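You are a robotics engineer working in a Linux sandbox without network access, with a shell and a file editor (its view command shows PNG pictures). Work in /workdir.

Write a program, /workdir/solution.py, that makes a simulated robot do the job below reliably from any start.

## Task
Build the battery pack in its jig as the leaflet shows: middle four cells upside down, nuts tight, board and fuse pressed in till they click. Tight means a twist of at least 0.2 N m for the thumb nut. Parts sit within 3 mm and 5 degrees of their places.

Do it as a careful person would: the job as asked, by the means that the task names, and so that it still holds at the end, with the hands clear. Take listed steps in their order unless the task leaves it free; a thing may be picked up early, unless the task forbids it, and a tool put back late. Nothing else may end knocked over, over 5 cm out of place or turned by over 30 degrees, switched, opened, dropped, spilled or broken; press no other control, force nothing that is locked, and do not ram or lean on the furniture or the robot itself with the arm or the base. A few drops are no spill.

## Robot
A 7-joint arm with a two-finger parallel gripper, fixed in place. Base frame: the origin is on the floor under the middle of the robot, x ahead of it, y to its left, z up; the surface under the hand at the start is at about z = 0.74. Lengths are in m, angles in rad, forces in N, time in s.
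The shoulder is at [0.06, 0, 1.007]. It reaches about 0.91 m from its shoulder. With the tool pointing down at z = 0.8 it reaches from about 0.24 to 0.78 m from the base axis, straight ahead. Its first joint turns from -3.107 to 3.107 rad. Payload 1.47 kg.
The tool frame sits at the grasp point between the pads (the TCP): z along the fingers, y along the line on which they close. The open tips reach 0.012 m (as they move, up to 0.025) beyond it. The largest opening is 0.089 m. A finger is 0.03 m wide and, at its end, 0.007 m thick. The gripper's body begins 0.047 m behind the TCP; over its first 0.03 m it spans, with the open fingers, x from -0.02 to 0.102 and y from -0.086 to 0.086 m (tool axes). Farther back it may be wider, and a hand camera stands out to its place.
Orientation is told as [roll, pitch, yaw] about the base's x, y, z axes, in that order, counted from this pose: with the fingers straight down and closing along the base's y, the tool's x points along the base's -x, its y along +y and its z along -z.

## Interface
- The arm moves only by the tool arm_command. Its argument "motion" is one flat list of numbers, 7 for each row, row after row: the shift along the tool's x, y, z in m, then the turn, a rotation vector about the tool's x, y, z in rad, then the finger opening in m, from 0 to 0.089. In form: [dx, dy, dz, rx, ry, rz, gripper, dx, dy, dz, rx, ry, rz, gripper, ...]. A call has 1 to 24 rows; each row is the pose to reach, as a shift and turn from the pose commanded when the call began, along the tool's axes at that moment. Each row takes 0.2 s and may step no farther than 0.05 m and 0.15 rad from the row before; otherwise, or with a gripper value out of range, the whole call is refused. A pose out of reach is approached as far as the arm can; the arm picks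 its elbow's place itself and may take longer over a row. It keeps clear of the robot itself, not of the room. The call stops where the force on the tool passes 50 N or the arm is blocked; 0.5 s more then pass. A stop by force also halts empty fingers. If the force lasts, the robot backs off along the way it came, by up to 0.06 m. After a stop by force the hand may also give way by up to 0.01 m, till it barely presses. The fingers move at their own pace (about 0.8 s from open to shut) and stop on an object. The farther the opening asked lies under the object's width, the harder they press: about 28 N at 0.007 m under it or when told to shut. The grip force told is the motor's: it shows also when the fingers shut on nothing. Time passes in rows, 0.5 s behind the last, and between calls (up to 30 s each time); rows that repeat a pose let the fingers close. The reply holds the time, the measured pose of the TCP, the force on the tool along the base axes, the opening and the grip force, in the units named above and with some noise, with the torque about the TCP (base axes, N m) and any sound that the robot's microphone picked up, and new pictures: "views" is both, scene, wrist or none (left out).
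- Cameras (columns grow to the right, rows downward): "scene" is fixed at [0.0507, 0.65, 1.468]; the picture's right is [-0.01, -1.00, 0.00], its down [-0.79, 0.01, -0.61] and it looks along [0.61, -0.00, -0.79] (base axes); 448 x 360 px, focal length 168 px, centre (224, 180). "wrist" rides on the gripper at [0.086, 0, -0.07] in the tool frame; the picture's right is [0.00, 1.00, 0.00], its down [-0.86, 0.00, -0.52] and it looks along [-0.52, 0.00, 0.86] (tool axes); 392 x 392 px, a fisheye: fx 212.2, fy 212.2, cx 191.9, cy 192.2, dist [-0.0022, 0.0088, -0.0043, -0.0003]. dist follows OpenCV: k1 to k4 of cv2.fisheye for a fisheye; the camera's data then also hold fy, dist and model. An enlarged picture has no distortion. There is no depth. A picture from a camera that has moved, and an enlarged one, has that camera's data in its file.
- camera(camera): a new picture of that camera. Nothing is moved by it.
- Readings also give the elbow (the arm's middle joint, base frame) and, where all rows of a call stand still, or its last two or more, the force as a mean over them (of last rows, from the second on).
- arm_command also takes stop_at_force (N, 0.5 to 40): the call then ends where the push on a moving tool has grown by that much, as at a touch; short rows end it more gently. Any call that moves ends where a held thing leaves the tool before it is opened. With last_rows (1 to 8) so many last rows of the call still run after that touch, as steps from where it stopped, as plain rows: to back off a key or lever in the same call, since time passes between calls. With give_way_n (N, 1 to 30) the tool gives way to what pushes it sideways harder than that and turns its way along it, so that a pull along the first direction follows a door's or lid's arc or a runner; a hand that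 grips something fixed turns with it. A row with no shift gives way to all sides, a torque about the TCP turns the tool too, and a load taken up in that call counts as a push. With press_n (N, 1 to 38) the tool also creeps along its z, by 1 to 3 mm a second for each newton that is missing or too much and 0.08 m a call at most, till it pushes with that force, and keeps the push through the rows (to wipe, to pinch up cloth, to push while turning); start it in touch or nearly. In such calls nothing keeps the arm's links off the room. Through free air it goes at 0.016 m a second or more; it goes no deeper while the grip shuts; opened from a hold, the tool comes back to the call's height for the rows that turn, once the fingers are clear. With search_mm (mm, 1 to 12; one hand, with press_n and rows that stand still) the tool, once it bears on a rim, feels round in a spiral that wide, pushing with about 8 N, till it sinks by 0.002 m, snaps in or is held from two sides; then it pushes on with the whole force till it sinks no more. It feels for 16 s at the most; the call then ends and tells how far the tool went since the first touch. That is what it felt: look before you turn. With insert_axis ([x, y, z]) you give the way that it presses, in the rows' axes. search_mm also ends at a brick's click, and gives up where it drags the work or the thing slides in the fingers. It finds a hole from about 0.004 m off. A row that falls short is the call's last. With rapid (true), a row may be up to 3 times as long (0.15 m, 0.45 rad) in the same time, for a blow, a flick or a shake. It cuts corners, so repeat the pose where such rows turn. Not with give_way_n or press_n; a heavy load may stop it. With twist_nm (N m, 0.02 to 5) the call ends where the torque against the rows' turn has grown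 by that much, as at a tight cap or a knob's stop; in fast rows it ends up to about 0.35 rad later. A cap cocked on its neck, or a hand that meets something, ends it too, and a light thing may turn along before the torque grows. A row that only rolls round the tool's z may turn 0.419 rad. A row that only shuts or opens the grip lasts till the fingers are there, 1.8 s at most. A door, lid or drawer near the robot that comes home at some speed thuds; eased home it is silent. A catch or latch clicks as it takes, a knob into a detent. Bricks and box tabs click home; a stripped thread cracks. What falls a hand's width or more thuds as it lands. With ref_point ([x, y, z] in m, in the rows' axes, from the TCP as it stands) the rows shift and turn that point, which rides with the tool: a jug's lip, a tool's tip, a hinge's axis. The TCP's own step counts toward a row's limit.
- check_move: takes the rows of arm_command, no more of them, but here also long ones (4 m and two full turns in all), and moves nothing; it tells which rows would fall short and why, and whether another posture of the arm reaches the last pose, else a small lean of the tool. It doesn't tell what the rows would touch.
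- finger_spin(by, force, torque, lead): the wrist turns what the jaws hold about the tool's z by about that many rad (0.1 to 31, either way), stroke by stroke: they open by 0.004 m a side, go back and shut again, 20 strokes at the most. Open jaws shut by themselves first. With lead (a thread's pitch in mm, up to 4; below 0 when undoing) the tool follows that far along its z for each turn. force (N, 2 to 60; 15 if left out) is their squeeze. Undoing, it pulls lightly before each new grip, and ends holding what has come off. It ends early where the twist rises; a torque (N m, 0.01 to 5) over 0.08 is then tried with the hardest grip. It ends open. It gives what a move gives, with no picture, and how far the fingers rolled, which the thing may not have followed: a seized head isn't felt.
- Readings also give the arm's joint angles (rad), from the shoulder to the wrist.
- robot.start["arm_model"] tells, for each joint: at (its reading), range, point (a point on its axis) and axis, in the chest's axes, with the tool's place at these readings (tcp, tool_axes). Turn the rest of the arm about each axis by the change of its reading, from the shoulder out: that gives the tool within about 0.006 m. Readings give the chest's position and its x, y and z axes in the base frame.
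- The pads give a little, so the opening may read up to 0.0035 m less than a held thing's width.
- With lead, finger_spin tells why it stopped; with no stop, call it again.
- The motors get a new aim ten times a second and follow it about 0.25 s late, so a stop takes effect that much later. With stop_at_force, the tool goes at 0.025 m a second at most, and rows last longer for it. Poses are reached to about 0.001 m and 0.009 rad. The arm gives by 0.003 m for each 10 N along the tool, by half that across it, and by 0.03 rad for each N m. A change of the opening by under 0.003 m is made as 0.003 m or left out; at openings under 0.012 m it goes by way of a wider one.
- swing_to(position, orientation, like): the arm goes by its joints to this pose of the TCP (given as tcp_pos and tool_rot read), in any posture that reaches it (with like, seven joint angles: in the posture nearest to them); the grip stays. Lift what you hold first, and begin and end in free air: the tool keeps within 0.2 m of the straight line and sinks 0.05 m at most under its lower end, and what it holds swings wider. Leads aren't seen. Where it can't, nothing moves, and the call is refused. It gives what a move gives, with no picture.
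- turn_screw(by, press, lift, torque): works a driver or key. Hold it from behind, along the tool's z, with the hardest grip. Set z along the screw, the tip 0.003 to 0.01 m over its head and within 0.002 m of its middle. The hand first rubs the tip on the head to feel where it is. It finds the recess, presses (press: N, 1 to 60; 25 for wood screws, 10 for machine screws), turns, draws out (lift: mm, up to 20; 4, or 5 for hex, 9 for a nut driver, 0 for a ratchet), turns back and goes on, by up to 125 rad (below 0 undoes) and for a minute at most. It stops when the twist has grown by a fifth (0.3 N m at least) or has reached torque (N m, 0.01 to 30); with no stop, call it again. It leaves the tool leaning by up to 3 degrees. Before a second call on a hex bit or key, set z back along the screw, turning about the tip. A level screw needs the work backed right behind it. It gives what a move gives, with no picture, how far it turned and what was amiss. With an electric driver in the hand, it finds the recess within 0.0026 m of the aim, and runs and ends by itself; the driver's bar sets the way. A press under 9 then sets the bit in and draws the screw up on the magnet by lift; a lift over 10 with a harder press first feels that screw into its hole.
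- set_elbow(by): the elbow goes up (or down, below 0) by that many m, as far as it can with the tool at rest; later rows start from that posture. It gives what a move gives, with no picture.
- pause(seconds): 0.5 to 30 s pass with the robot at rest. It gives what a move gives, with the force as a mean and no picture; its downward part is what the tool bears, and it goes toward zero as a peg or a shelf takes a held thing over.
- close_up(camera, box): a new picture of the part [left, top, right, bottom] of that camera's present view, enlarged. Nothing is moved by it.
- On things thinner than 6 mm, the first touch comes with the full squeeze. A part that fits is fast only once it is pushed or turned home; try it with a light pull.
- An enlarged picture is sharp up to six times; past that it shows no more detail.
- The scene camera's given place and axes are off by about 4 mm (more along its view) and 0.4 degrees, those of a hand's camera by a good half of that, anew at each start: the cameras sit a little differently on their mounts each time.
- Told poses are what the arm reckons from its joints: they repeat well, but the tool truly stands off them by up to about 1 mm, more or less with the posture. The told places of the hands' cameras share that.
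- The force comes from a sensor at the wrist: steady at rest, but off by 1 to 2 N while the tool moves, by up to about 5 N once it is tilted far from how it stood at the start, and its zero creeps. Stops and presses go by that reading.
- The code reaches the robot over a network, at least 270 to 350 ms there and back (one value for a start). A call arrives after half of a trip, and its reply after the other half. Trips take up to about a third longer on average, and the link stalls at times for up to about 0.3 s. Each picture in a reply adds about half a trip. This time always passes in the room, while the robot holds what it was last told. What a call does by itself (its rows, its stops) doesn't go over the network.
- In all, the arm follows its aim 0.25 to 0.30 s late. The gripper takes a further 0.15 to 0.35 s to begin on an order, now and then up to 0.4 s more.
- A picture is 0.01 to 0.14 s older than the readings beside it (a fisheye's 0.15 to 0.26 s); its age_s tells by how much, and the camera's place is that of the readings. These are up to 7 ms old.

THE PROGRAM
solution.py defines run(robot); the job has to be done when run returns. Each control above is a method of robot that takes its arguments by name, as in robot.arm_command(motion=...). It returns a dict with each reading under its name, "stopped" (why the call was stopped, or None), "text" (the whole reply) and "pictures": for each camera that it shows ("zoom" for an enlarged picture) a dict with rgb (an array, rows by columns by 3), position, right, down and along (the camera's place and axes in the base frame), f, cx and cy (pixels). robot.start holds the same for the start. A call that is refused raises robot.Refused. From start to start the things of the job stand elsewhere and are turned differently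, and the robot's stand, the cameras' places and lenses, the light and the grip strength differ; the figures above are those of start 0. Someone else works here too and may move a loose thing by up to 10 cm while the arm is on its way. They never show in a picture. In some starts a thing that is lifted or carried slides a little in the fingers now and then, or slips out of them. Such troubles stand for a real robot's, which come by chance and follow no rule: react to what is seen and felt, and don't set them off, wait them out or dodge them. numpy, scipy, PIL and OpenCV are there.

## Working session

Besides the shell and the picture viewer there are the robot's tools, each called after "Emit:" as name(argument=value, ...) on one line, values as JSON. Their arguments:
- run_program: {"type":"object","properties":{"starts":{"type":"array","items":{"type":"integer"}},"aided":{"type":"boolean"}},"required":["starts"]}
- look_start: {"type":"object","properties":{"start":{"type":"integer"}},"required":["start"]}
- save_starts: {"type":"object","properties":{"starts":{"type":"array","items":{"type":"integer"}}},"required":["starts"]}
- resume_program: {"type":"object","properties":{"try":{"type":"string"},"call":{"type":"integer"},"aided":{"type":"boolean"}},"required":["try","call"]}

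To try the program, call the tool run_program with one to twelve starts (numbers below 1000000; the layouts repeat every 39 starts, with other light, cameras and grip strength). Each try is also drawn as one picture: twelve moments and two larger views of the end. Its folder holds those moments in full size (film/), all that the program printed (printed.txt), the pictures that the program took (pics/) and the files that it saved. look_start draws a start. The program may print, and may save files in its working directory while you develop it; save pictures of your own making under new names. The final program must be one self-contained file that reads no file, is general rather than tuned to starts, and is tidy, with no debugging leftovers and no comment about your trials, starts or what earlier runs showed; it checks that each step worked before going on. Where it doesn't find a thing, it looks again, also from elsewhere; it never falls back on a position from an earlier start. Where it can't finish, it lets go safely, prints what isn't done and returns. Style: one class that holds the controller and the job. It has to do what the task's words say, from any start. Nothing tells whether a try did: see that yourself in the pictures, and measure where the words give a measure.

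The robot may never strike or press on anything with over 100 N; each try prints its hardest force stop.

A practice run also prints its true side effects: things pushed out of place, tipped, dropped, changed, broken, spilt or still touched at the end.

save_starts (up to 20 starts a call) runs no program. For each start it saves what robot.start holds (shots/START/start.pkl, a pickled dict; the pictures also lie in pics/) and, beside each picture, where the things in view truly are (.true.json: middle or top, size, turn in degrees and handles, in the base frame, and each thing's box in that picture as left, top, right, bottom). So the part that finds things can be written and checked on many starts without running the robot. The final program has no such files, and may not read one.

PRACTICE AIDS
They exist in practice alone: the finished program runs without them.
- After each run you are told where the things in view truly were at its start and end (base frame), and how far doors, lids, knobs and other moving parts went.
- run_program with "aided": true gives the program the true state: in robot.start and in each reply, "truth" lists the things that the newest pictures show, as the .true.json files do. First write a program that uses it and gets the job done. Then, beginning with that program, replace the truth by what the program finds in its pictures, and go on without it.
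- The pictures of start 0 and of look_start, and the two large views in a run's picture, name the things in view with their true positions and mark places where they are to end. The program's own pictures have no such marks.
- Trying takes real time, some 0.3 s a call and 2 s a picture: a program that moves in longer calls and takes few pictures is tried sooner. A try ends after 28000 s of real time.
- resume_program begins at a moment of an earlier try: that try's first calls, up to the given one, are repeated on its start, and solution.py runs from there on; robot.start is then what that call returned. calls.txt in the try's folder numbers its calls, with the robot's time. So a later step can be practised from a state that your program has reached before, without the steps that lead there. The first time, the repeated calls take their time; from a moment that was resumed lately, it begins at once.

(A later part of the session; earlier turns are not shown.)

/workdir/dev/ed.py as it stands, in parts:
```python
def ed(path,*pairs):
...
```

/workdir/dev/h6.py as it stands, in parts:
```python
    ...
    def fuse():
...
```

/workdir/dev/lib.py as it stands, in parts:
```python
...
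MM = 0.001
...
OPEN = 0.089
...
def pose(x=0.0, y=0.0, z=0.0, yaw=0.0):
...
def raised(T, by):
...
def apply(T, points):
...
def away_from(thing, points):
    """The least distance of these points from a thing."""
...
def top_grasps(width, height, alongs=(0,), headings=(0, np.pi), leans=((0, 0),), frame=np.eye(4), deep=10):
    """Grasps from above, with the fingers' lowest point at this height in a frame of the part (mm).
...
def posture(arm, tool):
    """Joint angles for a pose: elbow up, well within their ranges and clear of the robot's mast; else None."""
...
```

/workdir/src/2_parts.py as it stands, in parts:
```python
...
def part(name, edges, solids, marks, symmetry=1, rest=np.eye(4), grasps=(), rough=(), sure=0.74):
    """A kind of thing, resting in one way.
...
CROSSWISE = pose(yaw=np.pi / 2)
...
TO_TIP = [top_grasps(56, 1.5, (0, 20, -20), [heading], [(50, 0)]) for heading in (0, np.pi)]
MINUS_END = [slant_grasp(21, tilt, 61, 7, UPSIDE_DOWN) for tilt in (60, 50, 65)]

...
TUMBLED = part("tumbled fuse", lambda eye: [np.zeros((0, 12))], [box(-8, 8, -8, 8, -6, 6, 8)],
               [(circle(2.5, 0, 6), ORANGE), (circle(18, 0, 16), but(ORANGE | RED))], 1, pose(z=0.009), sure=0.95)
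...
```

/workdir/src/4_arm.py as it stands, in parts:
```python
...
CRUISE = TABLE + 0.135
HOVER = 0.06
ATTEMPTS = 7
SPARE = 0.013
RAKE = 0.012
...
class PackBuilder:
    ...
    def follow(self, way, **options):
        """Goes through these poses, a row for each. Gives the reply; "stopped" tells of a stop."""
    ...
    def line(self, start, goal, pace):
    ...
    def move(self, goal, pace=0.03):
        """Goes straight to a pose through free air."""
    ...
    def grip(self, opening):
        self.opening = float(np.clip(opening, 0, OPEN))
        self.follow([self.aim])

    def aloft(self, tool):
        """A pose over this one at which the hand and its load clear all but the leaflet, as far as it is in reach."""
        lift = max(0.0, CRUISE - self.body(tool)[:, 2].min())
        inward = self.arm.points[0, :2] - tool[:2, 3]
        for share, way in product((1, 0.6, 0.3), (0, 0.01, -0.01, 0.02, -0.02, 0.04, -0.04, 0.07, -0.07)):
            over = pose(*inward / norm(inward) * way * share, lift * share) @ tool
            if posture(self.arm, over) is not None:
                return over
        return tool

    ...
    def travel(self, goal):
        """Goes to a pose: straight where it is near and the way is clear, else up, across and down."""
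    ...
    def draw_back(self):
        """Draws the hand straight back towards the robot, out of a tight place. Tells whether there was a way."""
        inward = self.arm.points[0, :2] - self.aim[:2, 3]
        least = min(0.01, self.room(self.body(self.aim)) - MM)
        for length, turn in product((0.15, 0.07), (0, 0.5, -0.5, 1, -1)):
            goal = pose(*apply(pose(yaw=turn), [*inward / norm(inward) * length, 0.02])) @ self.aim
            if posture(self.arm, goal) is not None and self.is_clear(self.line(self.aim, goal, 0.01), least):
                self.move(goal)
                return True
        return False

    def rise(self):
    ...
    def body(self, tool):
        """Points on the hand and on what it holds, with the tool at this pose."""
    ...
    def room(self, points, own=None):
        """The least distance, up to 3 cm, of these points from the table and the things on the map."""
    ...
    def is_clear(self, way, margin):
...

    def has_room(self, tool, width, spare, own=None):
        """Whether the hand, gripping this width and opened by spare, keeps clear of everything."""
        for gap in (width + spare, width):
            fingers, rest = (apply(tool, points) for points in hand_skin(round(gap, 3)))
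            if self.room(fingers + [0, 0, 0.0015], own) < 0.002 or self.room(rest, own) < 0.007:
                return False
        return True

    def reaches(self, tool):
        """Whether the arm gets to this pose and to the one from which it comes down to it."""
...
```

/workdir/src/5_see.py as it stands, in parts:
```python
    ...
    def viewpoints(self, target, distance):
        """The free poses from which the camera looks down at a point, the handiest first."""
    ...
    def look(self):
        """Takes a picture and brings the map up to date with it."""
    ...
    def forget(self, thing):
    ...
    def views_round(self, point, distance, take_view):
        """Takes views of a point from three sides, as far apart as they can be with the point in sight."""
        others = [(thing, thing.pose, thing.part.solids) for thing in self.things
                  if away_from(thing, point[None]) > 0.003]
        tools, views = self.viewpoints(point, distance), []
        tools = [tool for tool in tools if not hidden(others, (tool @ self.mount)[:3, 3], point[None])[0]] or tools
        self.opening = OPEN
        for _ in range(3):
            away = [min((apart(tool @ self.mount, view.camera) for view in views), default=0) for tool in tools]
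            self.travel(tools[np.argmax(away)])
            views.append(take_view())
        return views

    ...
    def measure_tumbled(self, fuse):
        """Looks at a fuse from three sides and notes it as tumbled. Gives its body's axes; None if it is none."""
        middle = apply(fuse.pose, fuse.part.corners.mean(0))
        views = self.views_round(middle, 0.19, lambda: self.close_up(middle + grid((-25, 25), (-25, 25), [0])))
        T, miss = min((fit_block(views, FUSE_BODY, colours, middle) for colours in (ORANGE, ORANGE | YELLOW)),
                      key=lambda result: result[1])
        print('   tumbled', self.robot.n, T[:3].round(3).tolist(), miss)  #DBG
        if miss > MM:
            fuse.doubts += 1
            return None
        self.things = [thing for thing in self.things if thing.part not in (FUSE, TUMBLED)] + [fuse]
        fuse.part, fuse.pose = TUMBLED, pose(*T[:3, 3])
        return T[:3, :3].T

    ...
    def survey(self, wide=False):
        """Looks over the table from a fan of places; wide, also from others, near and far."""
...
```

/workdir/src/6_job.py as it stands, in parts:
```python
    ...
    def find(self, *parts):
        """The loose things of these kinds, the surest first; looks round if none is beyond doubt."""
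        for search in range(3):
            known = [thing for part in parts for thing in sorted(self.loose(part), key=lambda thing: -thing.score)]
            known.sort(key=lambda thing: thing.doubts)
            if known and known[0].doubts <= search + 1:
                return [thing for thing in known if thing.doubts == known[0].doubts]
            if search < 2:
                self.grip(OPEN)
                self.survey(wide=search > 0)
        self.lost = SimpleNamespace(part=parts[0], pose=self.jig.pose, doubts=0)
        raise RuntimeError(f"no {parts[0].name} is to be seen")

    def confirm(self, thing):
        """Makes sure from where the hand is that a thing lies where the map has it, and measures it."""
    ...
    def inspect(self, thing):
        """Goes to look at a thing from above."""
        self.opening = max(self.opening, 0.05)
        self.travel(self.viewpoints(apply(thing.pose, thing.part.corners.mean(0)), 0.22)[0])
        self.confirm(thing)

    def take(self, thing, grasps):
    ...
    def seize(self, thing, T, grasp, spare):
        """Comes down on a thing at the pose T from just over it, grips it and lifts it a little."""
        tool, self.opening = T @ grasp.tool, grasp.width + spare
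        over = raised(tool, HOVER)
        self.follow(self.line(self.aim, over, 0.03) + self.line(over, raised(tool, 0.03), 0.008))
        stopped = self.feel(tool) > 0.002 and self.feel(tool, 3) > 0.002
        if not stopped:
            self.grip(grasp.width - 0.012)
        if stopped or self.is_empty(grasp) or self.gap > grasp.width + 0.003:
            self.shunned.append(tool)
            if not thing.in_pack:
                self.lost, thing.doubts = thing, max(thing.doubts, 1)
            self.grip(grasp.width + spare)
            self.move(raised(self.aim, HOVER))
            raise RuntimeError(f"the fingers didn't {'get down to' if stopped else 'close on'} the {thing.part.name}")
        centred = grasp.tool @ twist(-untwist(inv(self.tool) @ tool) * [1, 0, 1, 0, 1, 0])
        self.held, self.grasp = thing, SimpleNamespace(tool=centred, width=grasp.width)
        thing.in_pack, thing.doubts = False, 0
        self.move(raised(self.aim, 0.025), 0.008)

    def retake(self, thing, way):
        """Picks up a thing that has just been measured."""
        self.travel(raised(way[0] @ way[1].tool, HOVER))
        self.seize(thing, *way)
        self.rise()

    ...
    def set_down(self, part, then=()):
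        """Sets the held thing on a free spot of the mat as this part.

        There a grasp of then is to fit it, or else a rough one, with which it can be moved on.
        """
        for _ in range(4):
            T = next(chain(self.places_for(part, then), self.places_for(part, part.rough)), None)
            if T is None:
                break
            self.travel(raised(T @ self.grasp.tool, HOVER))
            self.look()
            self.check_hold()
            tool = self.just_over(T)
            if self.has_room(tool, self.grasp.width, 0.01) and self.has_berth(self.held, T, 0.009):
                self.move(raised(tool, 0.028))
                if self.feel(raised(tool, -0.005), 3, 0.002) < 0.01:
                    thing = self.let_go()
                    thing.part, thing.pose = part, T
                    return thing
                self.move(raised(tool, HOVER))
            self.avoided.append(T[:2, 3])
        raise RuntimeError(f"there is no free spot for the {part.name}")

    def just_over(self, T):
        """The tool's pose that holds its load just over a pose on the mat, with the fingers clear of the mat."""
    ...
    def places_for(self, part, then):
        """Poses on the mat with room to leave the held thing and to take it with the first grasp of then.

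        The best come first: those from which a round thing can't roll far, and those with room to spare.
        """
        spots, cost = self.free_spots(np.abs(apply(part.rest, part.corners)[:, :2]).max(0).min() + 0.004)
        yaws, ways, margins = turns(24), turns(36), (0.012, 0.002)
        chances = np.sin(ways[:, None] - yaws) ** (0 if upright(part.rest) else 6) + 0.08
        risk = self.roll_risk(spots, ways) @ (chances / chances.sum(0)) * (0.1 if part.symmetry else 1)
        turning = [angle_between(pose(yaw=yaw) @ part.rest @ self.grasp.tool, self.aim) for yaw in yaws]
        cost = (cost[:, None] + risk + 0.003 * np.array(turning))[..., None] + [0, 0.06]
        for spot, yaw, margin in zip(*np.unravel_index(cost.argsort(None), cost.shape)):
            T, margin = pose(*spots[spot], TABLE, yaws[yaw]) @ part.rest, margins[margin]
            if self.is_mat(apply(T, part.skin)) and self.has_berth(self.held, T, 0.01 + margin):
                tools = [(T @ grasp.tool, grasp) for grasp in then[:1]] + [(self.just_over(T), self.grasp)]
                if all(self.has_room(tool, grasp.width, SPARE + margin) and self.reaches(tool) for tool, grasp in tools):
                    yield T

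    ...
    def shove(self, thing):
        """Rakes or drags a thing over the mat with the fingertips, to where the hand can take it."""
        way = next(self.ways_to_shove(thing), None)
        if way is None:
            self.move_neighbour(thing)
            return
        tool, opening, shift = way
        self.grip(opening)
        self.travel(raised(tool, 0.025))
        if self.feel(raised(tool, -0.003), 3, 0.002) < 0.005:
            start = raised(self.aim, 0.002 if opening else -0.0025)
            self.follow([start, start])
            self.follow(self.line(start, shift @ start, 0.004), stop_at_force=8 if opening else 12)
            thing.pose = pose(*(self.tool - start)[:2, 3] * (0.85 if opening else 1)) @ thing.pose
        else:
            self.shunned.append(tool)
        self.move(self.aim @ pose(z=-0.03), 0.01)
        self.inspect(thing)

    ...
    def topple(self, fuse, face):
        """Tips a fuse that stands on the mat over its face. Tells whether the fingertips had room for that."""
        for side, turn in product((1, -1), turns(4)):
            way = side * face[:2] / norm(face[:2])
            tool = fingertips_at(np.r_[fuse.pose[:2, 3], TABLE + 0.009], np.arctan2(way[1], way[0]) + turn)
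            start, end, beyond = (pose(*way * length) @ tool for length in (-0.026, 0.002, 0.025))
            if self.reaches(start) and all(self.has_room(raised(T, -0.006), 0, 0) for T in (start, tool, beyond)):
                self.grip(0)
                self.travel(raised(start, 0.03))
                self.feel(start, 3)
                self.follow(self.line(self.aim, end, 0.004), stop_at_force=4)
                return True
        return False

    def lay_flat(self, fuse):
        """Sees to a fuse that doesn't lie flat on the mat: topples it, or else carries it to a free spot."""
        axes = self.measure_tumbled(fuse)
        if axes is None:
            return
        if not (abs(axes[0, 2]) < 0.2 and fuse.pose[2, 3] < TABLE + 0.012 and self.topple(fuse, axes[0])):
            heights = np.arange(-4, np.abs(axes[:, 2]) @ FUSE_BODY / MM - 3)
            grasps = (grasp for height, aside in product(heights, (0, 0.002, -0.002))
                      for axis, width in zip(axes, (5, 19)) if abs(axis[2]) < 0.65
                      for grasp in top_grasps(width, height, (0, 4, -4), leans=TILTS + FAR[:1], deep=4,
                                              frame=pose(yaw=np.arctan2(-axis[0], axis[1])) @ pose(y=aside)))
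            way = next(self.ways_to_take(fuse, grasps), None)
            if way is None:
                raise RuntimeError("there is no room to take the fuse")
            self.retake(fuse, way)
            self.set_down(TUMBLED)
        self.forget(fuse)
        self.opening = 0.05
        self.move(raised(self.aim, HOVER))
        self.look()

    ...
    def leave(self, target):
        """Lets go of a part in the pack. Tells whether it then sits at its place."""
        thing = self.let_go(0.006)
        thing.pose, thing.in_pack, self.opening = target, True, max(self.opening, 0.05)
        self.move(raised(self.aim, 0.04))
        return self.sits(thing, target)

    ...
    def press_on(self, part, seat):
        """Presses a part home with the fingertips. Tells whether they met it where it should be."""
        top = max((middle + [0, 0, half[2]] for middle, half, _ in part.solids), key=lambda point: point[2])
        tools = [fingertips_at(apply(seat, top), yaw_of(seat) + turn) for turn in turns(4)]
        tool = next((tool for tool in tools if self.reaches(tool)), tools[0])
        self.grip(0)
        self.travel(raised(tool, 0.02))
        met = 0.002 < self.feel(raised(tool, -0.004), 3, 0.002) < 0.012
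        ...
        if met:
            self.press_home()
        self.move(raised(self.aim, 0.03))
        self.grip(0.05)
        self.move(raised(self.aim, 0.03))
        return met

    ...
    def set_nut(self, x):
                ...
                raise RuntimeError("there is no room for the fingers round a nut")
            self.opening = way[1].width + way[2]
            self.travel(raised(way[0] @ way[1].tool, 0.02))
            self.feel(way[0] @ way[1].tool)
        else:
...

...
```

```bash
cd /workdir && grep -n "" runs/060_start6/dbg.txt | sed -n 30,75p | cut -c1-220; ./lg.sh 60.6 640 700 | cut -c1-200
```

```text
30:   insert cell drop 0.013000000000000001 probe 0 0 short 0.0042
31:== step 13 upper cell holder call 396 t 710.2 cpu 41
32:   tumbled 414 [[0.403, -0.712, 0.575, 0.617], [0.903, 0.41, -0.125, -0.048], [-0.147, 0.57, 0.808, 0.752]] 0.0003069268782120872
33:  [427] hold tumbled fuse share 0.00 change [-0.  0. -0.] [-0.  0.  0.] at [0.5483 0.3879 0.8094]
34:   insert upper cell holder drop 0.0 probe 0 0 short 0.0
35:  [461] sits upper cell holder share 0.97 change [-0.  -0.2  0.2] [-0.  -0.  -0.2] at [0.431  0.3463 0.8201] | vs upper cell h [-0.   0.3  1.1] tilt 0
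36:== step 14 long strip call 461 t 820.4 cpu 48
37:   insert long copper strip drop 0.0 probe 0 0 short 0.0
38:  [482] sits long copper strip share 1.00 change [-0.3  0.6  0. ] [ 0.1  0.1 -0.1] at [0.4128 0.3649 0.8349] | vs long copper  [-0.2 -0.1  0.9] tilt 0
39:== step 15 short strip call 482 t 854.5 cpu 49
40:   insert short copper strip drop 0.0 probe 0 0 short 0.0
41:  [509] sits short copper strip share 0.91 change [ 0.6 -0.2  0.1] [ 0.1  0.1 -0.1] at [0.4671 0.3103 0.8351] | vs short copper [0.1 0.3 1.1] tilt 0
42:== step 16 lid call 509 t 894.0 cpu 50
43:   insert clamp lid drop 0.004 probe 0 0 short 0.0003
44:  [536] sits clamp lid share 0.95 change [-0.4  0.4  0.1] [ 0.   0.  -0.1] at [0.4307 0.3469 0.8295] | vs clamp lid [-0.3 -0.1  0.5] tilt 0
45:== step 17 first nut call 536 t 933.8 cpu 51
46:   insert thumb nut drop 0.0 probe 0 0 short 0.0025
47:   insert thumb nut drop 0.0 probe 1.4 0 short 0.0023
48:   insert thumb nut drop 0.0 probe -1.4 0 short 0.0029
49:   insert thumb nut drop 0.0 probe 0 1.4 short 0.003
50:   insert thumb nut drop 0.0 probe 0 -1.4 short -0.0009
51:  [579] finger_spin [0.3628, 0.4147, 0.8637] F [0.3, -0.4, 0.2] gap 0.0387 {'fingers rolled': 16.581, 'strokes': 6}
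52:  [580] finger_spin [0.362, 0.4146, 0.8619] F [0.6, -0.4, -0.1] gap 0.0385 {'fingers rolled': 15.533, 'strokes': 6}
53:  [583] finger_spin [0.3628, 0.4147, 0.8616] F [0.7, -0.4, 0.0] gap 0.0387 {'stopped': 'the twist at the wrist rose to the torque asked for', 'fingers rolled': 3.595, 'strokes': 4}
54:== step 18 second nut call 586 t 1162.6 cpu 55
55:   insert thumb nut drop 0.0 probe 0 0 short 0.0017
56:  [608] finger_spin [0.4993, 0.2791, 0.8637] F [0.7, -0.4, -0.3] gap 0.0385 {'fingers rolled': 16.406, 'strokes': 6}
57:  [611] finger_spin [0.499, 0.2795, 0.8619] F [0.7, -0.3, -0.2] gap 0.0385 {'fingers rolled': 15.708, 'strokes': 6}
58:  [613] finger_spin [0.499, 0.2796, 0.8625] F [0.5, -0.3, -0.3] gap 0.0387 {'stopped': 'the twist at the wrist rose to the torque asked for', 'fingers rolled': 4.049, 'strokes': 5}
59:== step 19 tightening the first nut again call 616 t 1374.4 cpu 60
60:  [620] finger_spin [0.3631, 0.4149, 0.8597] F [0.7, -0.4, -0.3] gap 0.0385 {'stopped': 'the twist at the wrist rose to the torque asked for', 'fingers rolled': 6.039, 'strokes': 7}
61:== step 20 circuit board call 623 t 1434.2 cpu 60
62:   insert circuit board drop 0.0 probe 0 0 short 0.0001
63:   push 12 [0.4311 0.3474 0.8681] [ 0.6 -0.5  9. ] False
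64:   push 23 [0.4309 0.3474 0.8678] [ 2.   0.6 20.1] False
65:  [658] arm_command [0.43, 0.3472, 0.8663] F [0.6, -1.1, 31.2] gap 0.026 {'heard': 'snap'}
66:   push 34 [0.4305 0.3471 0.8663] [ 0.6 -1.1 31.2] True
67:  [664] sits circuit board share 1.00 change [0.2 0.2 0.2] [0. 0. 0.] at [0.4397 0.3382 0.8418] | vs clamp lid [ 8.7 -8.8 12.8] tilt 0
68:  [666] sits circuit board share 1.00 change [0. 0. 0.] [ 0.  0. -0.] at [0.4397 0.3382 0.8418] | vs clamp lid [ 8.7 -8.8 12.8] tilt 0
69:== step 21 fuse call 666 t 1492.2 cpu 61
70:   tumbled 679 [[-0.443, 0.895, -0.048, 0.544], [-0.896, -0.441, 0.054, 0.39], [0.027, 0.067, 0.997, 0.746]] 0.0003344233923192619
71:  [691] hold tumbled fuse share 0.00 change [-0. -0.  0.] [-0. -0.  0.] at [0.5322 0.4036 0.8089]
72:   tumbled 710 [[-0.457, 0.889, -0.007, 0.532], [-0.887, -0.457, -0.067, 0.405], [-0.063, -0.025, 0.998, 0.747]] 0.00025010335397881246
73:  [722] hold tumbled fuse share 0.00 change [-0.  0. -0.] [ 0. -0. -0.] at [0.5327 0.4035 0.8091]
74:   tumbled 741 [[-0.478, 0.877, -0.052, 0.532], [-0.877, -0.48, -0.038, 0.405], [-0.058, 0.027, 0.998, 0.746]] 0.000262495991713367
75:  [753] hold tumbled fuse share 0.00 change [-0. -0. -0.] [ 0. -0. -0.] at [0.5321 0.4041 0.8093]
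640 swing  op None [0.4302, 0.3468, 0.911] [0, 10, 135] F [0.5, -0.6, -0.6] gap 0.026  
641 arm_c rows=1  op 0.0142 [0.4305, 0.3475, 0.889] [0, 10, 135] F [0.8, -0.4, -0.6] gap 0.026  
642 pause seconds=0.5  op None [0.4302, 0.3473, 0.8888] [0, 10, 135] F [0.5, -0.6, -0.6] gap 0.026  
643 close_up
644 arm_c rows=6  op 0.0142 [0.4304, 0.3472, 0.8865] [0, 10, 135] F [0.6, -0.5, -0.6] gap 0.026  
645 arm_c stop_at=5 rows=10  op 0.0142 [0.4301, 0.347, 0.8717] [0, 10, 135] F [0.7, -0.6, -0.4] gap 0.026  
646 arm_c rows=1  op 0.0142 [0.4302, 0.3475, 0.869] [0, 10, 135] F [0.8, 0.1, -0.7] gap 0.026  
647 arm_c rows=1  op 0.0142 [0.4307, 0.3476, 0.8682] [0, 10, 135] F [0.3, -0.6, 3.6] gap 0.026  
648 arm_c rows=1  op 0.0142 [0.4306, 0.3475, 0.8682] [0, 10, 135] F [0.5, -0.7, 6.1] gap 0.026  
649 arm_c rows=1  op 0.0142 [0.4306, 0.3475, 0.8681] [0, 10, 135] F [0.6, -0.5, 9.0] gap 0.026  
650 arm_c rows=1  op 0.0142 [0.4308, 0.3478, 0.8681] [0, 10, 135] F [-0.8, -1.8, 13.9] gap 0.026  
651 arm_c rows=1  op 0.0142 [0.4307, 0.3479, 0.868] [0, 10, 135] F [0.5, -0.9, 16.0] gap 0.026  
652 arm_c rows=1  op 0.0142 [0.4307, 0.3478, 0.8679] [0, 10, 135] F [-0.5, -0.2, 18.9] gap 0.026  
653 arm_c rows=1  op 0.0142 [0.4307, 0.3478, 0.8679] [-1, 10, 135] F [0.3, -1.2, 19.9] gap 0.026  
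654 arm_c rows=1  op 0.0142 [0.4304, 0.3475, 0.8678] [-1, 10, 135] F [2.0, 0.6, 20.1] gap 0.026  
655 arm_c rows=1  op 0.0142 [0.4303, 0.3472, 0.8675] [-1, 10, 135] F [-0.1, -0.4, 25.1] gap 0.026  
656 arm_c rows=1  op 0.0142 [0.4302, 0.3472, 0.8671] [-1, 10, 135] F [0.8, -0.9, 27.0] gap 0.026  
657 arm_c rows=1  op 0.0142 [0.4303, 0.3472, 0.867] [-1, 10, 135] F [-0.6, -1.0, 29.3] gap 0.026  
658 arm_c rows=1  op 0.0142 [0.43, 0.3472, 0.8663] [-1, 10, 135] F [0.6, -1.1, 31.2] gap 0.026  snap
659 arm_c rows=2  op 0.0142 [0.4303, 0.3475, 0.8663] [-1, 10, 135] F [2.0, 1.0, -1.0] gap 0.026  
660 arm_c rows=1  op 0.0322 [0.4303, 0.3474, 0.8662] [0, 10, 135] F [0.4, -0.5, -0.3] gap 0.032  
661 arm_c rows=2  op 0.0322 [0.4303, 0.3475, 0.8868] [0, 10, 135] F [0.6, -0.5, -0.3] gap 0.032  
662 arm_c rows=2  op 0.05 [0.4304, 0.3474, 0.9265] [0, 10, 135] F [0.6, -0.5, -0.3] gap 0.0499  
663 pause seconds=0.5  op None [0.4304, 0.3474, 0.9264] [0, 10, 135] F [0.7, -0.7, -0.3] gap 0.0499  
664 close_up
665 pause seconds=0.5  op None [0.4304, 0.3474, 0.9264] [0, 10, 135] F [0.7, -0.8, -0.2] gap 0.0499  
666 close_up
667 arm_c rows=5  op 0.089 [0.5364, 0.3997, 0.8412] [0, 15, 135] F [0.5, -0.8, -0.3] gap 0.0889  
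668 pause seconds=0.5  op None [0.5361, 0.3998, 0.8416] [0, 15, 135] F [0.5, -0.7, -0.3] gap 0.0889  
669 close_up
670 arm_c rows=2  op 0.089 [0.536, 0.399, 0.8906] [0, 15, 135] F [0.6, -1.2, -0.8] gap 0.0889  
671 swing  op None [0.5362, 0.3994, 0.887] [0, 0, -45] F [0.6, -0.4, -0.4] gap 0.0889  
672 arm_c rows=2  op 0.089 [0.5363, 0.4001, 0.8417] [0, 0, -45] F [0.5, -0.6, -0.1] gap 0.0889  
673 pause seconds=0.5  op None [0.5362, 0.4, 0.8417] [0, 0, -45] F [0.4, -0.6, -0.2] gap 0.0889  
674 close_up
675 arm_c rows=2  op 0.089 [0.5357, 0.3992, 0.8875] [0, 0, -45] F [0.7, -0.5, -0.5] gap 0.0889  
676 swing  op None [0.554, 0.3997, 0.8871] [0, 0, -135] F [0.5, -0.4, -0.1] gap 0.0889  
677 arm_c rows=2  op 0.089 [0.5531, 0.3994, 0.8411] [0, 0, -135] F [0.5, -0.7, -0.1] gap 0.0889  
678 pause seconds=0.5  op None [0.5532, 0.3993, 0.8416] [0, 0, -135] F [0.6, -0.5, 0.0] gap 0.0889  
679 close_up
680 arm_c rows=2  op 0.089 [0.5539, 0.3992, 0.8867] [0, 0, -135] F [0.2, -0.6, -1.0] gap 0.0889  
681 swing  op None [0.5441, 0.3898, 0.8871] [0, 0, -26] F [0.5, -0.5, -0.2] gap 0.0889  
682 arm_c rows=3  op 0.089 [0.5438, 0.3897, 0.8266] [0, 0, -27] F [0.5, -0.3, 0.5] gap 0.0889  
683 arm_c rows=5  op 0.018 [0.5442, 0.3894, 0.7968] [0, 0, -27] F [0.5, -0.5, 0.0] gap 0.0185  
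684 arm_c stop_at=6 rows=11  op 0.018 [0.5443, 0.3899, 0.7669] [0, 0, -27] F [0.6, -0.6, -0.3] gap 0.0185  
685 arm_c rows=1  op 0.0 [0.5442, 0.3898, 0.7667] [0, 0, -27] F [0.4, -0.5, -0.2] gap 0.0044  
686 arm_c rows=4  op 0.0 [0.5441, 0.3897, 0.7923] [0, 0, -27] F [0.4, -0.5, -0.3] gap 0.0044  
687 arm_c rows=4  op 0.0 [0.5439, 0.3892, 0.9017] [0, 0, -27] F [0.6, -0.6, -0.4] gap 0.0044  
688 arm_c rows=3  op 0.0 [0.5319, 0.4037, 0.8293] [0, 0, -27] F [0.3, -0.4, -0.4] gap 0.0044  
689 camera
690 pause seconds=0.5  op None [0.5321, 0.4039, 0.83] [0, 0, -27] F [0.4, -0.5, -0.1] gap 0.0044  
691 close_up
692 arm_c rows=1  op 0.0 [0.5321, 0.4043, 0.8017] [0, 0, -27] F [0.3, -0.5, 0.0] gap 0.0044  
693 arm_c stop_at=3 rows=17  op 0.0 [0.5323, 0.4045, 0.7674] [0, 0, -27] F [0.6, -0.5, -0.2] gap 0.0044  
694 arm_c rows=1  op 0.015 [0.5322, 0.4044, 0.7674] [0, 0, -27] F [0.5, -0.5, -0.2] gap 0.0148  
695 arm_c rows=2  op 0.015 [0.5317, 0.4041, 0.7878] [0, 0, -27] F [0.3, -0.6, -0.2] gap 0.0148  
696 arm_c rows=2  op 0.05 [0.5313, 0.4043, 0.8479] [0, 0, -27] F [0.5, -0.7, -0.2] gap 0.0499  
697 camera
# new tumbled fuse 1.00 [0.529 0.406 0.749] 1
# new tumbled fuse 1.00 [0.536 0.402 0.749] 8
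698 arm_c rows=3  op 0.089 [0.5381, 0.4008, 0.8418] [0, 15, -26] F [0.4, -0.4, -0.2] gap 0.0889  
699 pause seconds=0.5  op None [0.5383, 0.4008, 0.842] [0, 15, -26] F [0.4, -0.4, -0.2] gap 0.0889  
700 close_up
```

View /workdir/runs/060_start6/film.png

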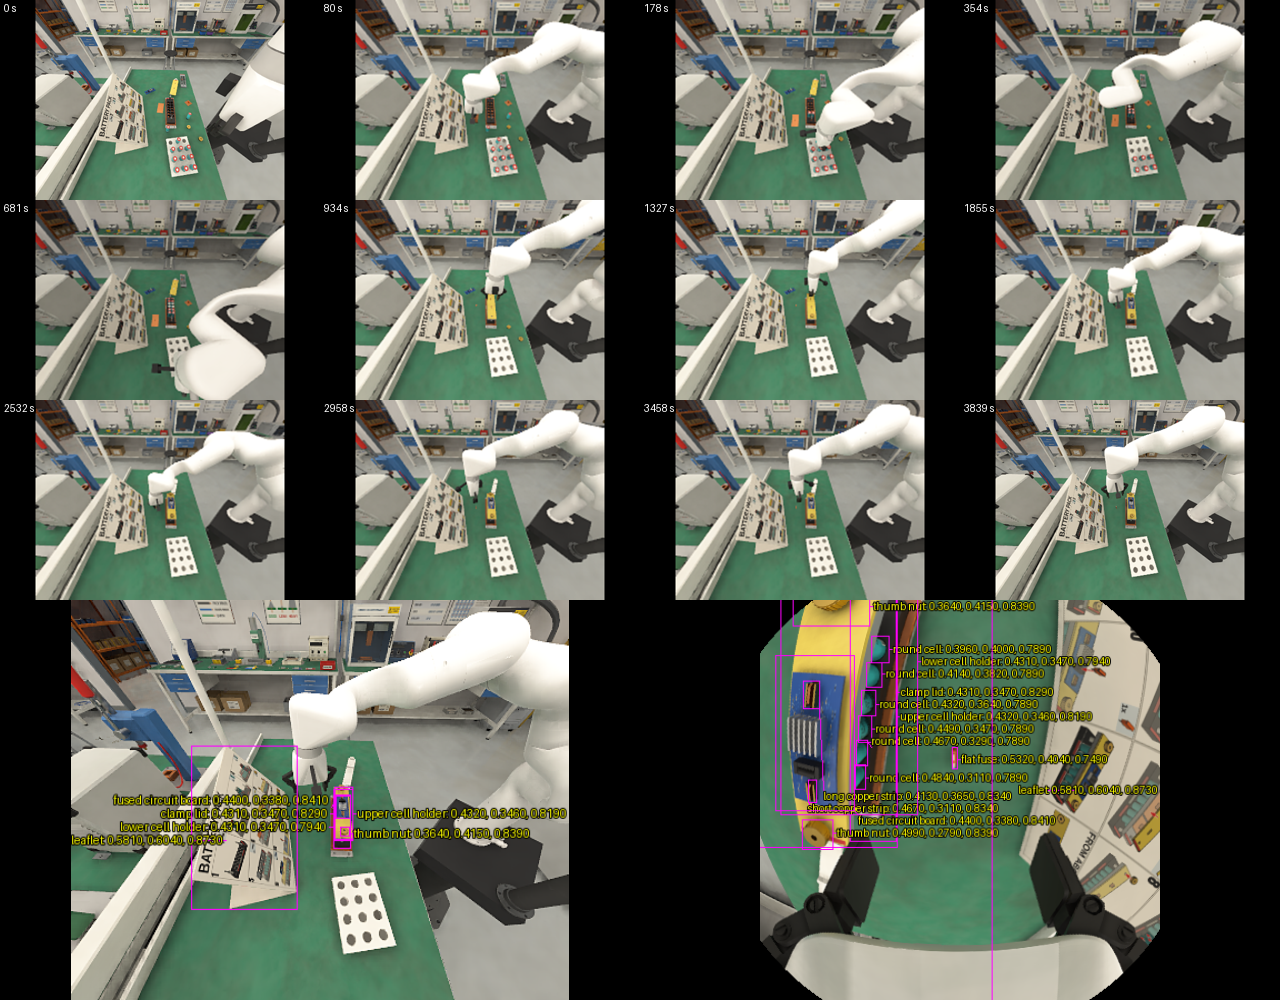

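```bash
cd /workdir && cp -r src dev/src_ctx15a && cat dev/ed.py && cat > dev/e.py <<'EOF'
from ed import *
ed('4_arm.py',
'''HOVER = 0.06
''','''HOVER = 0.06
AJAR = 0.05
''',
'''        self.follow([self.aim])

    def aloft(self, tool):''','''        self.follow([self.aim])

    def spread(self, opening):
        """Sets the opening of the empty fingers, higher up if they have no room for that where they are."""
        if abs(opening - self.opening) > 0.002:
            if not self.has_room(self.aim, self.gap, opening - self.gap):
                self.rise()
            self.grip(opening)

    def aloft(self, tool):''',
'''            if posture(self.arm, over) is not None:
                return over
''','''            if posture(self.arm, over) is not None and (not way or self.leads_away(tool, over)):
                return over
''',
'''        least = min(0.01, self.room(self.body(self.aim)) - MM)
''','',
'''            if posture(self.arm, goal) is not None and self.is_clear(self.line(self.aim, goal, 0.01), least):
''','''            if posture(self.arm, goal) is not None and self.leads_away(self.aim, goal):
''',
'''    def has_room(self, tool, width, spare, own=None):''','''    def leads_away(self, start, goal):
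        """Whether the straight way from a pose is clear, or at least no tighter than its start."""
        return self.is_clear(self.line(start, goal, 0.01), min(0.01, self.room(self.body(start)) - MM))

    def has_room(self, tool, width, spare, own=None):''')
ed('5_see.py',
'''        others = [(thing, thing.pose, thing.part.solids) for thing in self.things
                  if away_from(thing, point[None]) > 0.003]
''','''        self.spread(OPEN)
        others = [(thing, thing.pose, thing.part.solids) for thing in self.things
                  if away_from(thing, point[None]) > 0.003]
''',
'''        self.opening = OPEN
        for _ in range(3):''','''        for _ in range(3):''',
'''        fuse.part, fuse.pose = TUMBLED, pose(*T[:3, 3])
''','''        fuse.part, fuse.pose = TUMBLED, pose(*T[:3, 3], np.arctan2(T[1, 0], T[0, 0]))
''')
ed('2_parts.py',
'''MINUS_END = [''','''TO_TOPPLE = top_grasps(64, -6, headings=[0], frame=CROSSWISE)
MINUS_END = [''')
ed('6_job.py',
'''                self.grip(OPEN)
                self.survey(wide=search > 0)''','''                self.spread(OPEN)
                self.survey(wide=search > 0)''',
'''        self.opening = max(self.opening, 0.05)
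        self.travel(self.viewpoints(apply(thing.pose, thing.part.corners.mean(0)), 0.22)[0])
        self.confirm(thing)
''','''        self.spread(max(self.opening, AJAR))
        self.travel(self.viewpoints(apply(thing.pose, thing.part.corners.mean(0)), 0.22)[0])
        self.confirm(thing)

    def hover(self, T, grasp, spare):
        """Goes to just over a grasp, with the fingers out of the camera's view if there is room for that."""
        tool = T @ grasp.tool
        self.spread(max(grasp.width + spare, AJAR if self.has_room(raised(tool, HOVER - 0.015), AJAR, 0) else 0))
        self.travel(raised(tool, HOVER))
''',
'''            self.opening = max(self.opening, 0.05)
            self.travel(raised(tool, HOVER))
            self.confirm(thing)''','''            self.hover(*way)
            self.confirm(thing)''',
'''        over = raised(tool, HOVER)
        self.follow(self.line(self.aim, over, 0.03) + self.line(over, raised(tool, 0.03), 0.008))
''','''        self.move(raised(tool, HOVER))
''',
'''        self.travel(raised(way[0] @ way[1].tool, HOVER))
        self.seize(thing, *way)''','''        self.hover(*way)
        self.seize(thing, *way)''',
'''                tools = [(T @ grasp.tool, grasp) for grasp in then[:1]] + [(self.just_over(T), self.grasp)]
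                if all(self.has_room(tool, grasp.width, SPARE + margin) and self.reaches(tool) for tool, grasp in tools):
''','''                ways = [(T @ grasp.tool, grasp.width) for grasp in then[:1]] + [(self.just_over(T), self.grasp.width)]
                if all(self.has_room(tool, width, SPARE + margin) and self.reaches(tool) for tool, width in ways):
''',
'''        self.grip(opening)
        self.travel(raised(tool, 0.025))''','''        self.spread(opening)
        self.travel(raised(tool, 0.025))''',
'''                self.grip(0)
                self.travel(raised(start, 0.03))''','''                self.spread(0)
                self.travel(raised(start, 0.03))''',
'''            self.set_down(TUMBLED)
        self.forget(fuse)
        self.opening = 0.05
        self.move(raised(self.aim, HOVER))
        self.look()''','''            self.set_down(TUMBLED, TO_TOPPLE)
        self.forget(fuse)
        self.move(raised(self.aim, HOVER))
        self.spread(AJAR)
        self.look()''',
'''True, max(self.opening, 0.05)''','''True, max(self.opening, AJAR)''',
'''        self.grip(0)
        self.travel(raised(tool, 0.02))''','''        self.spread(0)
        self.travel(raised(tool, 0.02))''',
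'''        self.grip(0.05)
''','''        self.grip(AJAR)
''',
'''            self.opening = way[1].width + way[2]
''','''            self.spread(way[1].width + way[2])
''',
'''        self.opening = 0.05
        self.move(raised(self.aim, HOVER), 0.015)''','''        self.opening = AJAR
        self.move(raised(self.aim, HOVER), 0.015)''',
'''        self.grip(OPEN)
        self.look()
        lost''','''        self.spread(OPEN)
        self.look()
        lost''')
EOF
cd dev && python3 e.py && cd .. && grep -n "self.opening\|self.grip(" src/[4-6]_*.py | cut -c1-170
```

```text
def ed(path,*pairs):
    p='/workdir/src/'+path; s=open(p).read()
    for a,b in zip(pairs[::2],pairs[1::2]):
        assert s.count(a)==1,(path,s.count(a),a[:80])
        s=s.replace(a,b)
    open(p,'w').write(s)
def rep(path,start,end,new):
    "replace from start up to (not including) end"
    p='/workdir/src/'+path; s=open(p).read()
    assert s.count(start)==1,(path,s.count(start),start)
    a=s.index(start); b=s.index(end,a+1) if end else len(s)
    open(p,'w').write(s[:a]+new+s[b:])
src/4_arm.py:38:        self.aim, self.opening = self.tool, OPEN
src/4_arm.py:71:            rows = [[*untwist(inv(self.aim) @ T), self.opening] for T in way[first:first + 24]]
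src/4_arm.py:152:        self.opening = float(np.clip(opening, 0, OPEN))
src/4_arm.py:157:        if abs(opening - self.opening) > 0.002:
src/4_arm.py:160:            self.grip(opening)
src/6_job.py:30:        self.spread(max(self.opening, AJAR))
src/6_job.py:57:        tool, self.opening = T @ grasp.tool, grasp.width + spare
src/6_job.py:61:            self.grip(grasp.width - 0.012)
src/6_job.py:66:            self.grip(grasp.width + spare)
src/6_job.py:83:        self.grip(self.grasp.width + spare)
src/6_job.py:421:        thing.pose, thing.in_pack, self.opening = target, True, max(self.opening, AJAR)
src/6_job.py:464:        self.grip(AJAR)
src/6_job.py:559:        self.opening = AJAR
src/6_job.py:569:            self.aim, self.opening = self.tool, self.gap
src/6_job.py:630:        if not self.held and self.opening < self.gap - 0.002:
src/6_job.py:631:            self.grip(self.gap + 0.008)
```

```bash
cd /workdir && cat src/9_dev.py; cat dev/off.py; ls dev/*.py
```

```text
# ================================================================ DEV HARNESS
import pickle, base64, zlib, time, traceback
np.set_printoptions(suppress=True, linewidth=200, precision=4)
RESUME = None
LAST = None
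HOOK = None
SKIP = ()
PARTS = {p.name: p for p in SOUGHT}


import builtins
DBG = []
def print(*a, **k):
    s = ' '.join(map(str, a))
    if not DBG: DBG.append(open('dbg.txt', 'w'))
    DBG[0].write(s + '\n'); DBG[0].flush()
    if not s.startswith((' ', '== step', 'mount')): builtins.print(f'[{NOW[0].n if NOW else 0}]', s[:200])
NOW = []


class Proxy:
    def __init__(s, robot, n=0):
        s.r, s.n, s.t, s.truth = robot, n, 0, None
        s.start, s.Refused = robot.start, robot.Refused; NOW.append(s)
        s.log = open('log.txt', 'w'); s.tf = open('truth.pkl', 'wb')

    def __getattr__(s, name):
        def f(**kw):
            try:
                r = getattr(s.r, name)(**kw)
            except s.Refused as e:
                print('  REFUSED', s.n, name, str(e)[:200]); raise
            s.n += 1
            s.t = r.get('t', s.t)
            if r.get('truth') and r.get('pictures'): s.truth = r['truth']; pickle.dump((s.n, s.truth), s.tf); s.tf.flush()
            o = {k: v for k, v in kw.items() if k != 'motion'}
            if 'motion' in kw: o['rows'] = len(kw['motion']) // 7; o['last'] = np.round(kw['motion'][-7:], 4).tolist()
            if name == 'swing_to': o = {k: np.round(v, 3).tolist() for k, v in o.items()}
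            keys = {k: v for k, v in r.items() if k not in ('text', 'pictures', 'truth', 'elbow', 'chest position', 'chest axes', 'ft_torque') and not k.startswith('joints allow') and v is not None}
            s.log.write(f'{s.n} {name} {o} -> {keys}\n'); s.log.flush()
            extra = {k: (v[:75] if k == 'stopped' else v) for k, v in keys.items() if not k.startswith('stopped in') and k not in ('t', 'tcp_pos', 'tool_rot', 'contact_force', 'finger_gap', 'gripper_force', 'joint angles', 'mean force', 'stops so far')}
            if extra and 'tcp_pos' in r and not (len(extra) == 1 and 'changed by as much' in str(r.get('stopped'))): print(f'  [{s.n}] {name}', r['tcp_pos'], 'F', r['contact_force'], 'gap', r['finger_gap'], str(extra)[:330])
            return r
        return f


def debug(self, tag, view, thing, T, share, frame=None):
    P = self.robot
    d = untwist(inv(frame if frame is not None else pose(*thing.pose[:3, 3])) @ T @ inv(thing.pose) @ (frame if frame is not None else pose(*thing.pose[:3, 3])))
    msg = f'  [{P.n}] {tag} {thing.part.name} share {share:.2f} change {(d[:3] * 1000).round(1)} {np.degrees(d[3:]).round(1)}'
    mid = apply(T, thing.part.corners.mean(0))
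    msg += f' at {mid.round(4)}'
    truth = P.truth['things'] if isinstance(P.truth, dict) else P.truth
    if truth:
        best = min(truth, key=lambda t: norm(np.array(t.get('centre', [9, 9, 9])) - mid))
        e = mid - best.get('centre', [9, 9, 9])
        if norm(e) < 0.03: msg += f" | vs {best['name'][:12]} {(e * 1000).round(1)} tilt {best.get('tilt')}"
    FULL.write(msg + '\n'); FULL.flush()
    if share < 0.6 or tag == 'jig' or (tag == 'sits' and thing.part.symmetry) or np.abs(d[:3]).max() > (0.002 if tag != 'measure' else 0.006): print(msg)
    im = cv2.resize((view.image[..., ::-1] * 255).astype(np.uint8), None, fx=2, fy=2, interpolation=cv2.INTER_CUBIC)
    local, normals, found = trace(view, thing, T, 0.0005)
    if len(local):
        miss = misses(view, T, local, normals)[0]
        for (u, v), ok in zip(project(view, apply(T, local)), found & (np.abs(miss) < 0.6 + view.f[0] / 1000)):
            cv2.circle(im, (int(u * 2 + 1), int(v * 2 + 1)), 1, (255, 0, 255) if ok else (0, 255, 255), -1)
    cv2.imwrite(f'd{P.n:04d}_{tag}_{len(glob_(P.n, tag))}.jpg', im)
    pickle.dump(dict(camera=view.camera, part=thing.part.name, T=T, before=thing.pose, tool=self.tool, gap=self.gap, n=P.n, tag=tag,
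                     things=[(t.part.name, t.pose, t is thing) for t in self.things]), FITS); FITS.flush()


def glob_(n, tag):
    import glob
    return glob.glob(f'd{n:04d}_{tag}_*.jpg')


def trace_(self, tag, thing):
    self.robot.log.write(f'# {tag} {thing.part.name} {thing.score:.2f} {thing.pose[:3, 3].round(3)} {np.degrees(yaw_of(thing.pose)):.0f}\n')


def dump(self, views, part, near, fits):
    P = self.robot; near = pose(*near)
    for T, share in sorted(fits, key=lambda r: -r[1])[:1]: print('   perched', P.n, part.name, round(share, 2), apply(T, part.corners.mean(0)).round(3), T[:3, 2].round(2))
    pack = lambda t: None if t is None else dict(vars(t), part=t.part.name)
    data = [dict(vars(v), image=(v.image * 255).astype(np.uint8), blockers=[(pack(t), T, s) for t, T, s in v.blockers]) for v in views]
    open(f'perch{P.n:04d}.bin', 'wb').write(zlib.compress(pickle.dumps((data, part.name, near, P.truth, [pack(t) for t in self.things]))))


PackBuilder.debug, PackBuilder.trace_, PackBuilder.dump = debug, trace_, dump


def save(b, k):
    st = {a: v for a, v in vars(b).items() if a not in ('robot', 'things', 'jig', 'held', 'lost')}
    st['things'] = [dict(vars(t), part=t.part.name) for t in b.things]
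    st['jig'] = next((i for i, t in enumerate(b.things) if t is b.jig), None)
    st['held'] = next((i for i, t in enumerate(b.things) if t is b.held), None)
    st['lens'] = dict(b.lens, rgb=np.zeros_like(b.lens['rgb']))
    open(f'state{k:02d}.bin', 'wb').write(zlib.compress(pickle.dumps((k, b.robot.n, st))))


def run(robot):
    global FITS, FULL
    FULL = open('fits.txt', 'w')
    FITS = open('fits.pkl', 'wb')
    first = 0
    if RESUME:
        first, n, st = pickle.loads(zlib.decompress(base64.b64decode(RESUME)))
        b = PackBuilder.__new__(PackBuilder)
        vars(b).update(st)
        b.robot = Proxy(robot, n)
        b.things = [SimpleNamespace(**{'doubts': 0, 'eyes': [np.zeros(3), np.ones(3)], **t, 'part': PARTS[t['part']]}) for t in st['things']]
        b.jig, b.held = (None if st[a] is None else b.things[st[a]] for a in ('jig', 'held'))
        vars(b).setdefault('avoided', []); vars(b).setdefault('bias', np.zeros(3)); vars(b)['lost'] = None; vars(b).setdefault('clicked', False); vars(b).setdefault('force', np.zeros(3))
    else:
        b = PackBuilder(Proxy(robot))
    if HOOK:
        return HOOK(b)
    steps = b.steps()
    for k in range(first, len(steps) if LAST is None else LAST + 1):
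        if k in SKIP: continue
        save(b, k)
        print(f'== step {k} {steps[k][0]} call {b.robot.n} t {b.robot.t} cpu {time.process_time():.0f}')
        if b.build(steps[k:k + 1]):
            break
    else:
        save(b, k + 1)
    with suppress(RuntimeError): b.rise()
    print(f'== end call {b.robot.n} t {b.robot.t} cpu {time.process_time():.0f}')
    for t in b.things:
        if not t.in_pack: print('   map', t.part.name, round(t.score, 2), t.pose[:3, 3].round(3), round(np.degrees(yaw_of(t.pose)))) if LAST == 0 and (t.part is not CELL or t.pose[2, 3] < 0.742) else 0
    print('   cells', len(b.loose(CELL)))
import sys,pickle,time,glob,re; sys.path.insert(0,'/workdir/dev')
import lib
from lib import *
from show import grid as mont, load, pic_of
np.set_printoptions(suppress=True,linewidth=200,precision=3)
from show import rundir
class Fake:
    Refused=KeyError
    def __init__(s,start): s.start=start
def builder(run):
    st=int(run.split('start')[-1])%39%20
    start=pickle.load(open('/workdir/shots/%d/start.pkl'%st,'rb'))
    b=PackBuilder(Fake(start)); b.debug=lambda *a,**k:None; b.trace_=lambda tag,t:print('   ',tag,t.part.name,round(t.score,2),t.pose[:3,3].round(3))
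    return b
def planimg(plan):
    cols={0:(0,0,0),MAT:(60,130,90),GREY:(200,200,200),DARK:(50,50,50),RED:(255,0,0),ORANGE:(255,140,0),YELLOW:(255,255,0),BLUE:(0,0,255),TEAL:(0,220,220),OTHER:(255,0,255)}
    im=np.zeros(plan.shape+(3,),np.uint8)
    for k,c in cols.items(): im[plan==k]=c
    return im[::-1,::-1].copy()

import zlib
PARTS={p.name:p for p in SOUGHT}
def state(run,k):
    run=rundir(run)
    b=builder(run); first,n,st=pickle.loads(zlib.decompress(open('%s/state%02d.bin'%(run,k),'rb').read()))
    vars(b).update(st)
    b.things=[SimpleNamespace(**{'doubts':0,'eyes':[np.zeros(3),np.ones(3)],**t,'part':PARTS[t['part']]}) for t in st['things']]
    b.jig,b.held=(None if st[a] is None else b.things[st[a]] for a in ('jig','held'))
    return b
def mapimg(b,s=800):
    im=np.zeros((900,900,3),np.uint8)+40
    px=lambda p:(int(700-p[1]*s),int(780-p[0]*s))
    for p in np.argwhere(b.mat)*MAP_STEP-MAP_REACH: cv2.circle(im,px(p),2,(50,110,80),-1)
    for t in b.things:
        cv2.polylines(im,[cv2.convexHull(np.array([px(p) for p in apply(t.pose,t.part.corners)]))],True,(255,255,255))
        if t.part is not CELL: cv2.putText(im,t.part.name[:6],px(t.pose[:3,3]),0,0.4,(255,255,0))
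    for r in (0.33,0.62): cv2.circle(im,px((0.06,0)),int(r*s),(120,120,255))
    return im,px

def fits(run):
    f=open(rundir(run)+'/fits.pkl','rb'); out=[]
    while True:
        try: out.append(pickle.load(f))
        except EOFError: return out
def fitview(run,e):
    "view and thing of a recorded fit"
    pic=load(pic_of(rundir(run))[e['n']]); view=make_view(pic,e['camera'])
    things=[SimpleNamespace(part=PARTS[p],pose=T,own=o) for p,T,o in e['things']]
    view.blockers=[(None,e['tool'],hand_solids(e['gap']))]+[(t,t.pose,t.part.solids) for t in things]
    return view,next(t for t in things if t.own)

def perch(path):
    data,part,near,truth,things=pickle.loads(zlib.decompress(open(path,'rb').read()))
    un=lambda t:None if t is None else SimpleNamespace(**{'eyes':[np.zeros(3),np.ones(3)]*(t['part']!='lying cell'),**t,'part':PARTS[t['part']]})
    views=[SimpleNamespace(**dict(v,image=v['image'].astype(np.float32)/255,blockers=[(un(t),T,s) for t,T,s in v['blockers']])) for v in data]
    return views,PARTS[part],near,(truth['things'] if isinstance(truth,dict) else truth),[un(t) for t in things]
def crops(views,point,poses=(),part=None,half=45):
    ims=[]
    for v in views:
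        u=project(v,np.array(point)).astype(int); im=cv2.resize((v.image*255).astype(np.uint8),None,fx=4,fy=4,interpolation=cv2.INTER_CUBIC)
        for T in poses:
            l,n,f=trace(v,SimpleNamespace(part=part),T,0.0005)
            for p in project(v,apply(T,l)): cv2.circle(im,(int(p[0]*4+2),int(p[1]*4+2)),1,(255,0,255),-1)
        im=np.pad(im,((400,400),(400,400),(0,0)))
        ims.append(im[400+4*(u[1]-half):400+4*(u[1]+half),400+4*(u[0]-half):400+4*(u[0]+half)])
    return ims
dev/base.py
dev/bt.py
dev/c1.py
dev/c2.py
dev/c3.py
dev/c4.py
dev/e.py
dev/e1.py
dev/e2.py
dev/e3.py
dev/ed.py
dev/far.py
dev/final_12b.py
dev/fz.py
dev/h1.py
dev/h10.py
dev/h11.py
dev/h12.py
dev/h13.py
dev/h14.py
dev/h2.py
dev/h3.py
dev/h4.py
dev/h5.py
dev/h6.py
dev/h7.py
dev/h8.py
dev/h9.py
dev/h_drop.py
dev/h_fallback.py
dev/last.py
dev/lay.py
dev/lib.py
dev/meas.py
dev/nuts.py
dev/off.py
dev/reach.py
dev/scene_plan.py
dev/show.py
dev/slips.py
dev/sock.py
dev/t.py
dev/t1.py
dev/t10.py
dev/t11.py
dev/t12.py
dev/t13.py
dev/t14.py
dev/t15.py
dev/t16.py
dev/t17.py
dev/t18.py
dev/t19.py
dev/t2.py
dev/t20.py
dev/t21.py
dev/t22.py
dev/t23.py
dev/t24.py
dev/t25.py
dev/t3.py
dev/t4.py
dev/t5.py
dev/t6.py
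dev/t7.py
dev/t8.py
dev/t9.py
dev/t_bench.py
dev/t_bench2.py
dev/t_hold.py
dev/t_lid.py
dev/t_lid2.py
dev/t_lid3.py
dev/t_minus.py
dev/t_spots.py
dev/t_spots2.py
dev/t_spots3.py
dev/t_stray.py
dev/t_tip.py
dev/t_where.py
dev/tr.py
dev/truth.py
dev/v0.py
```

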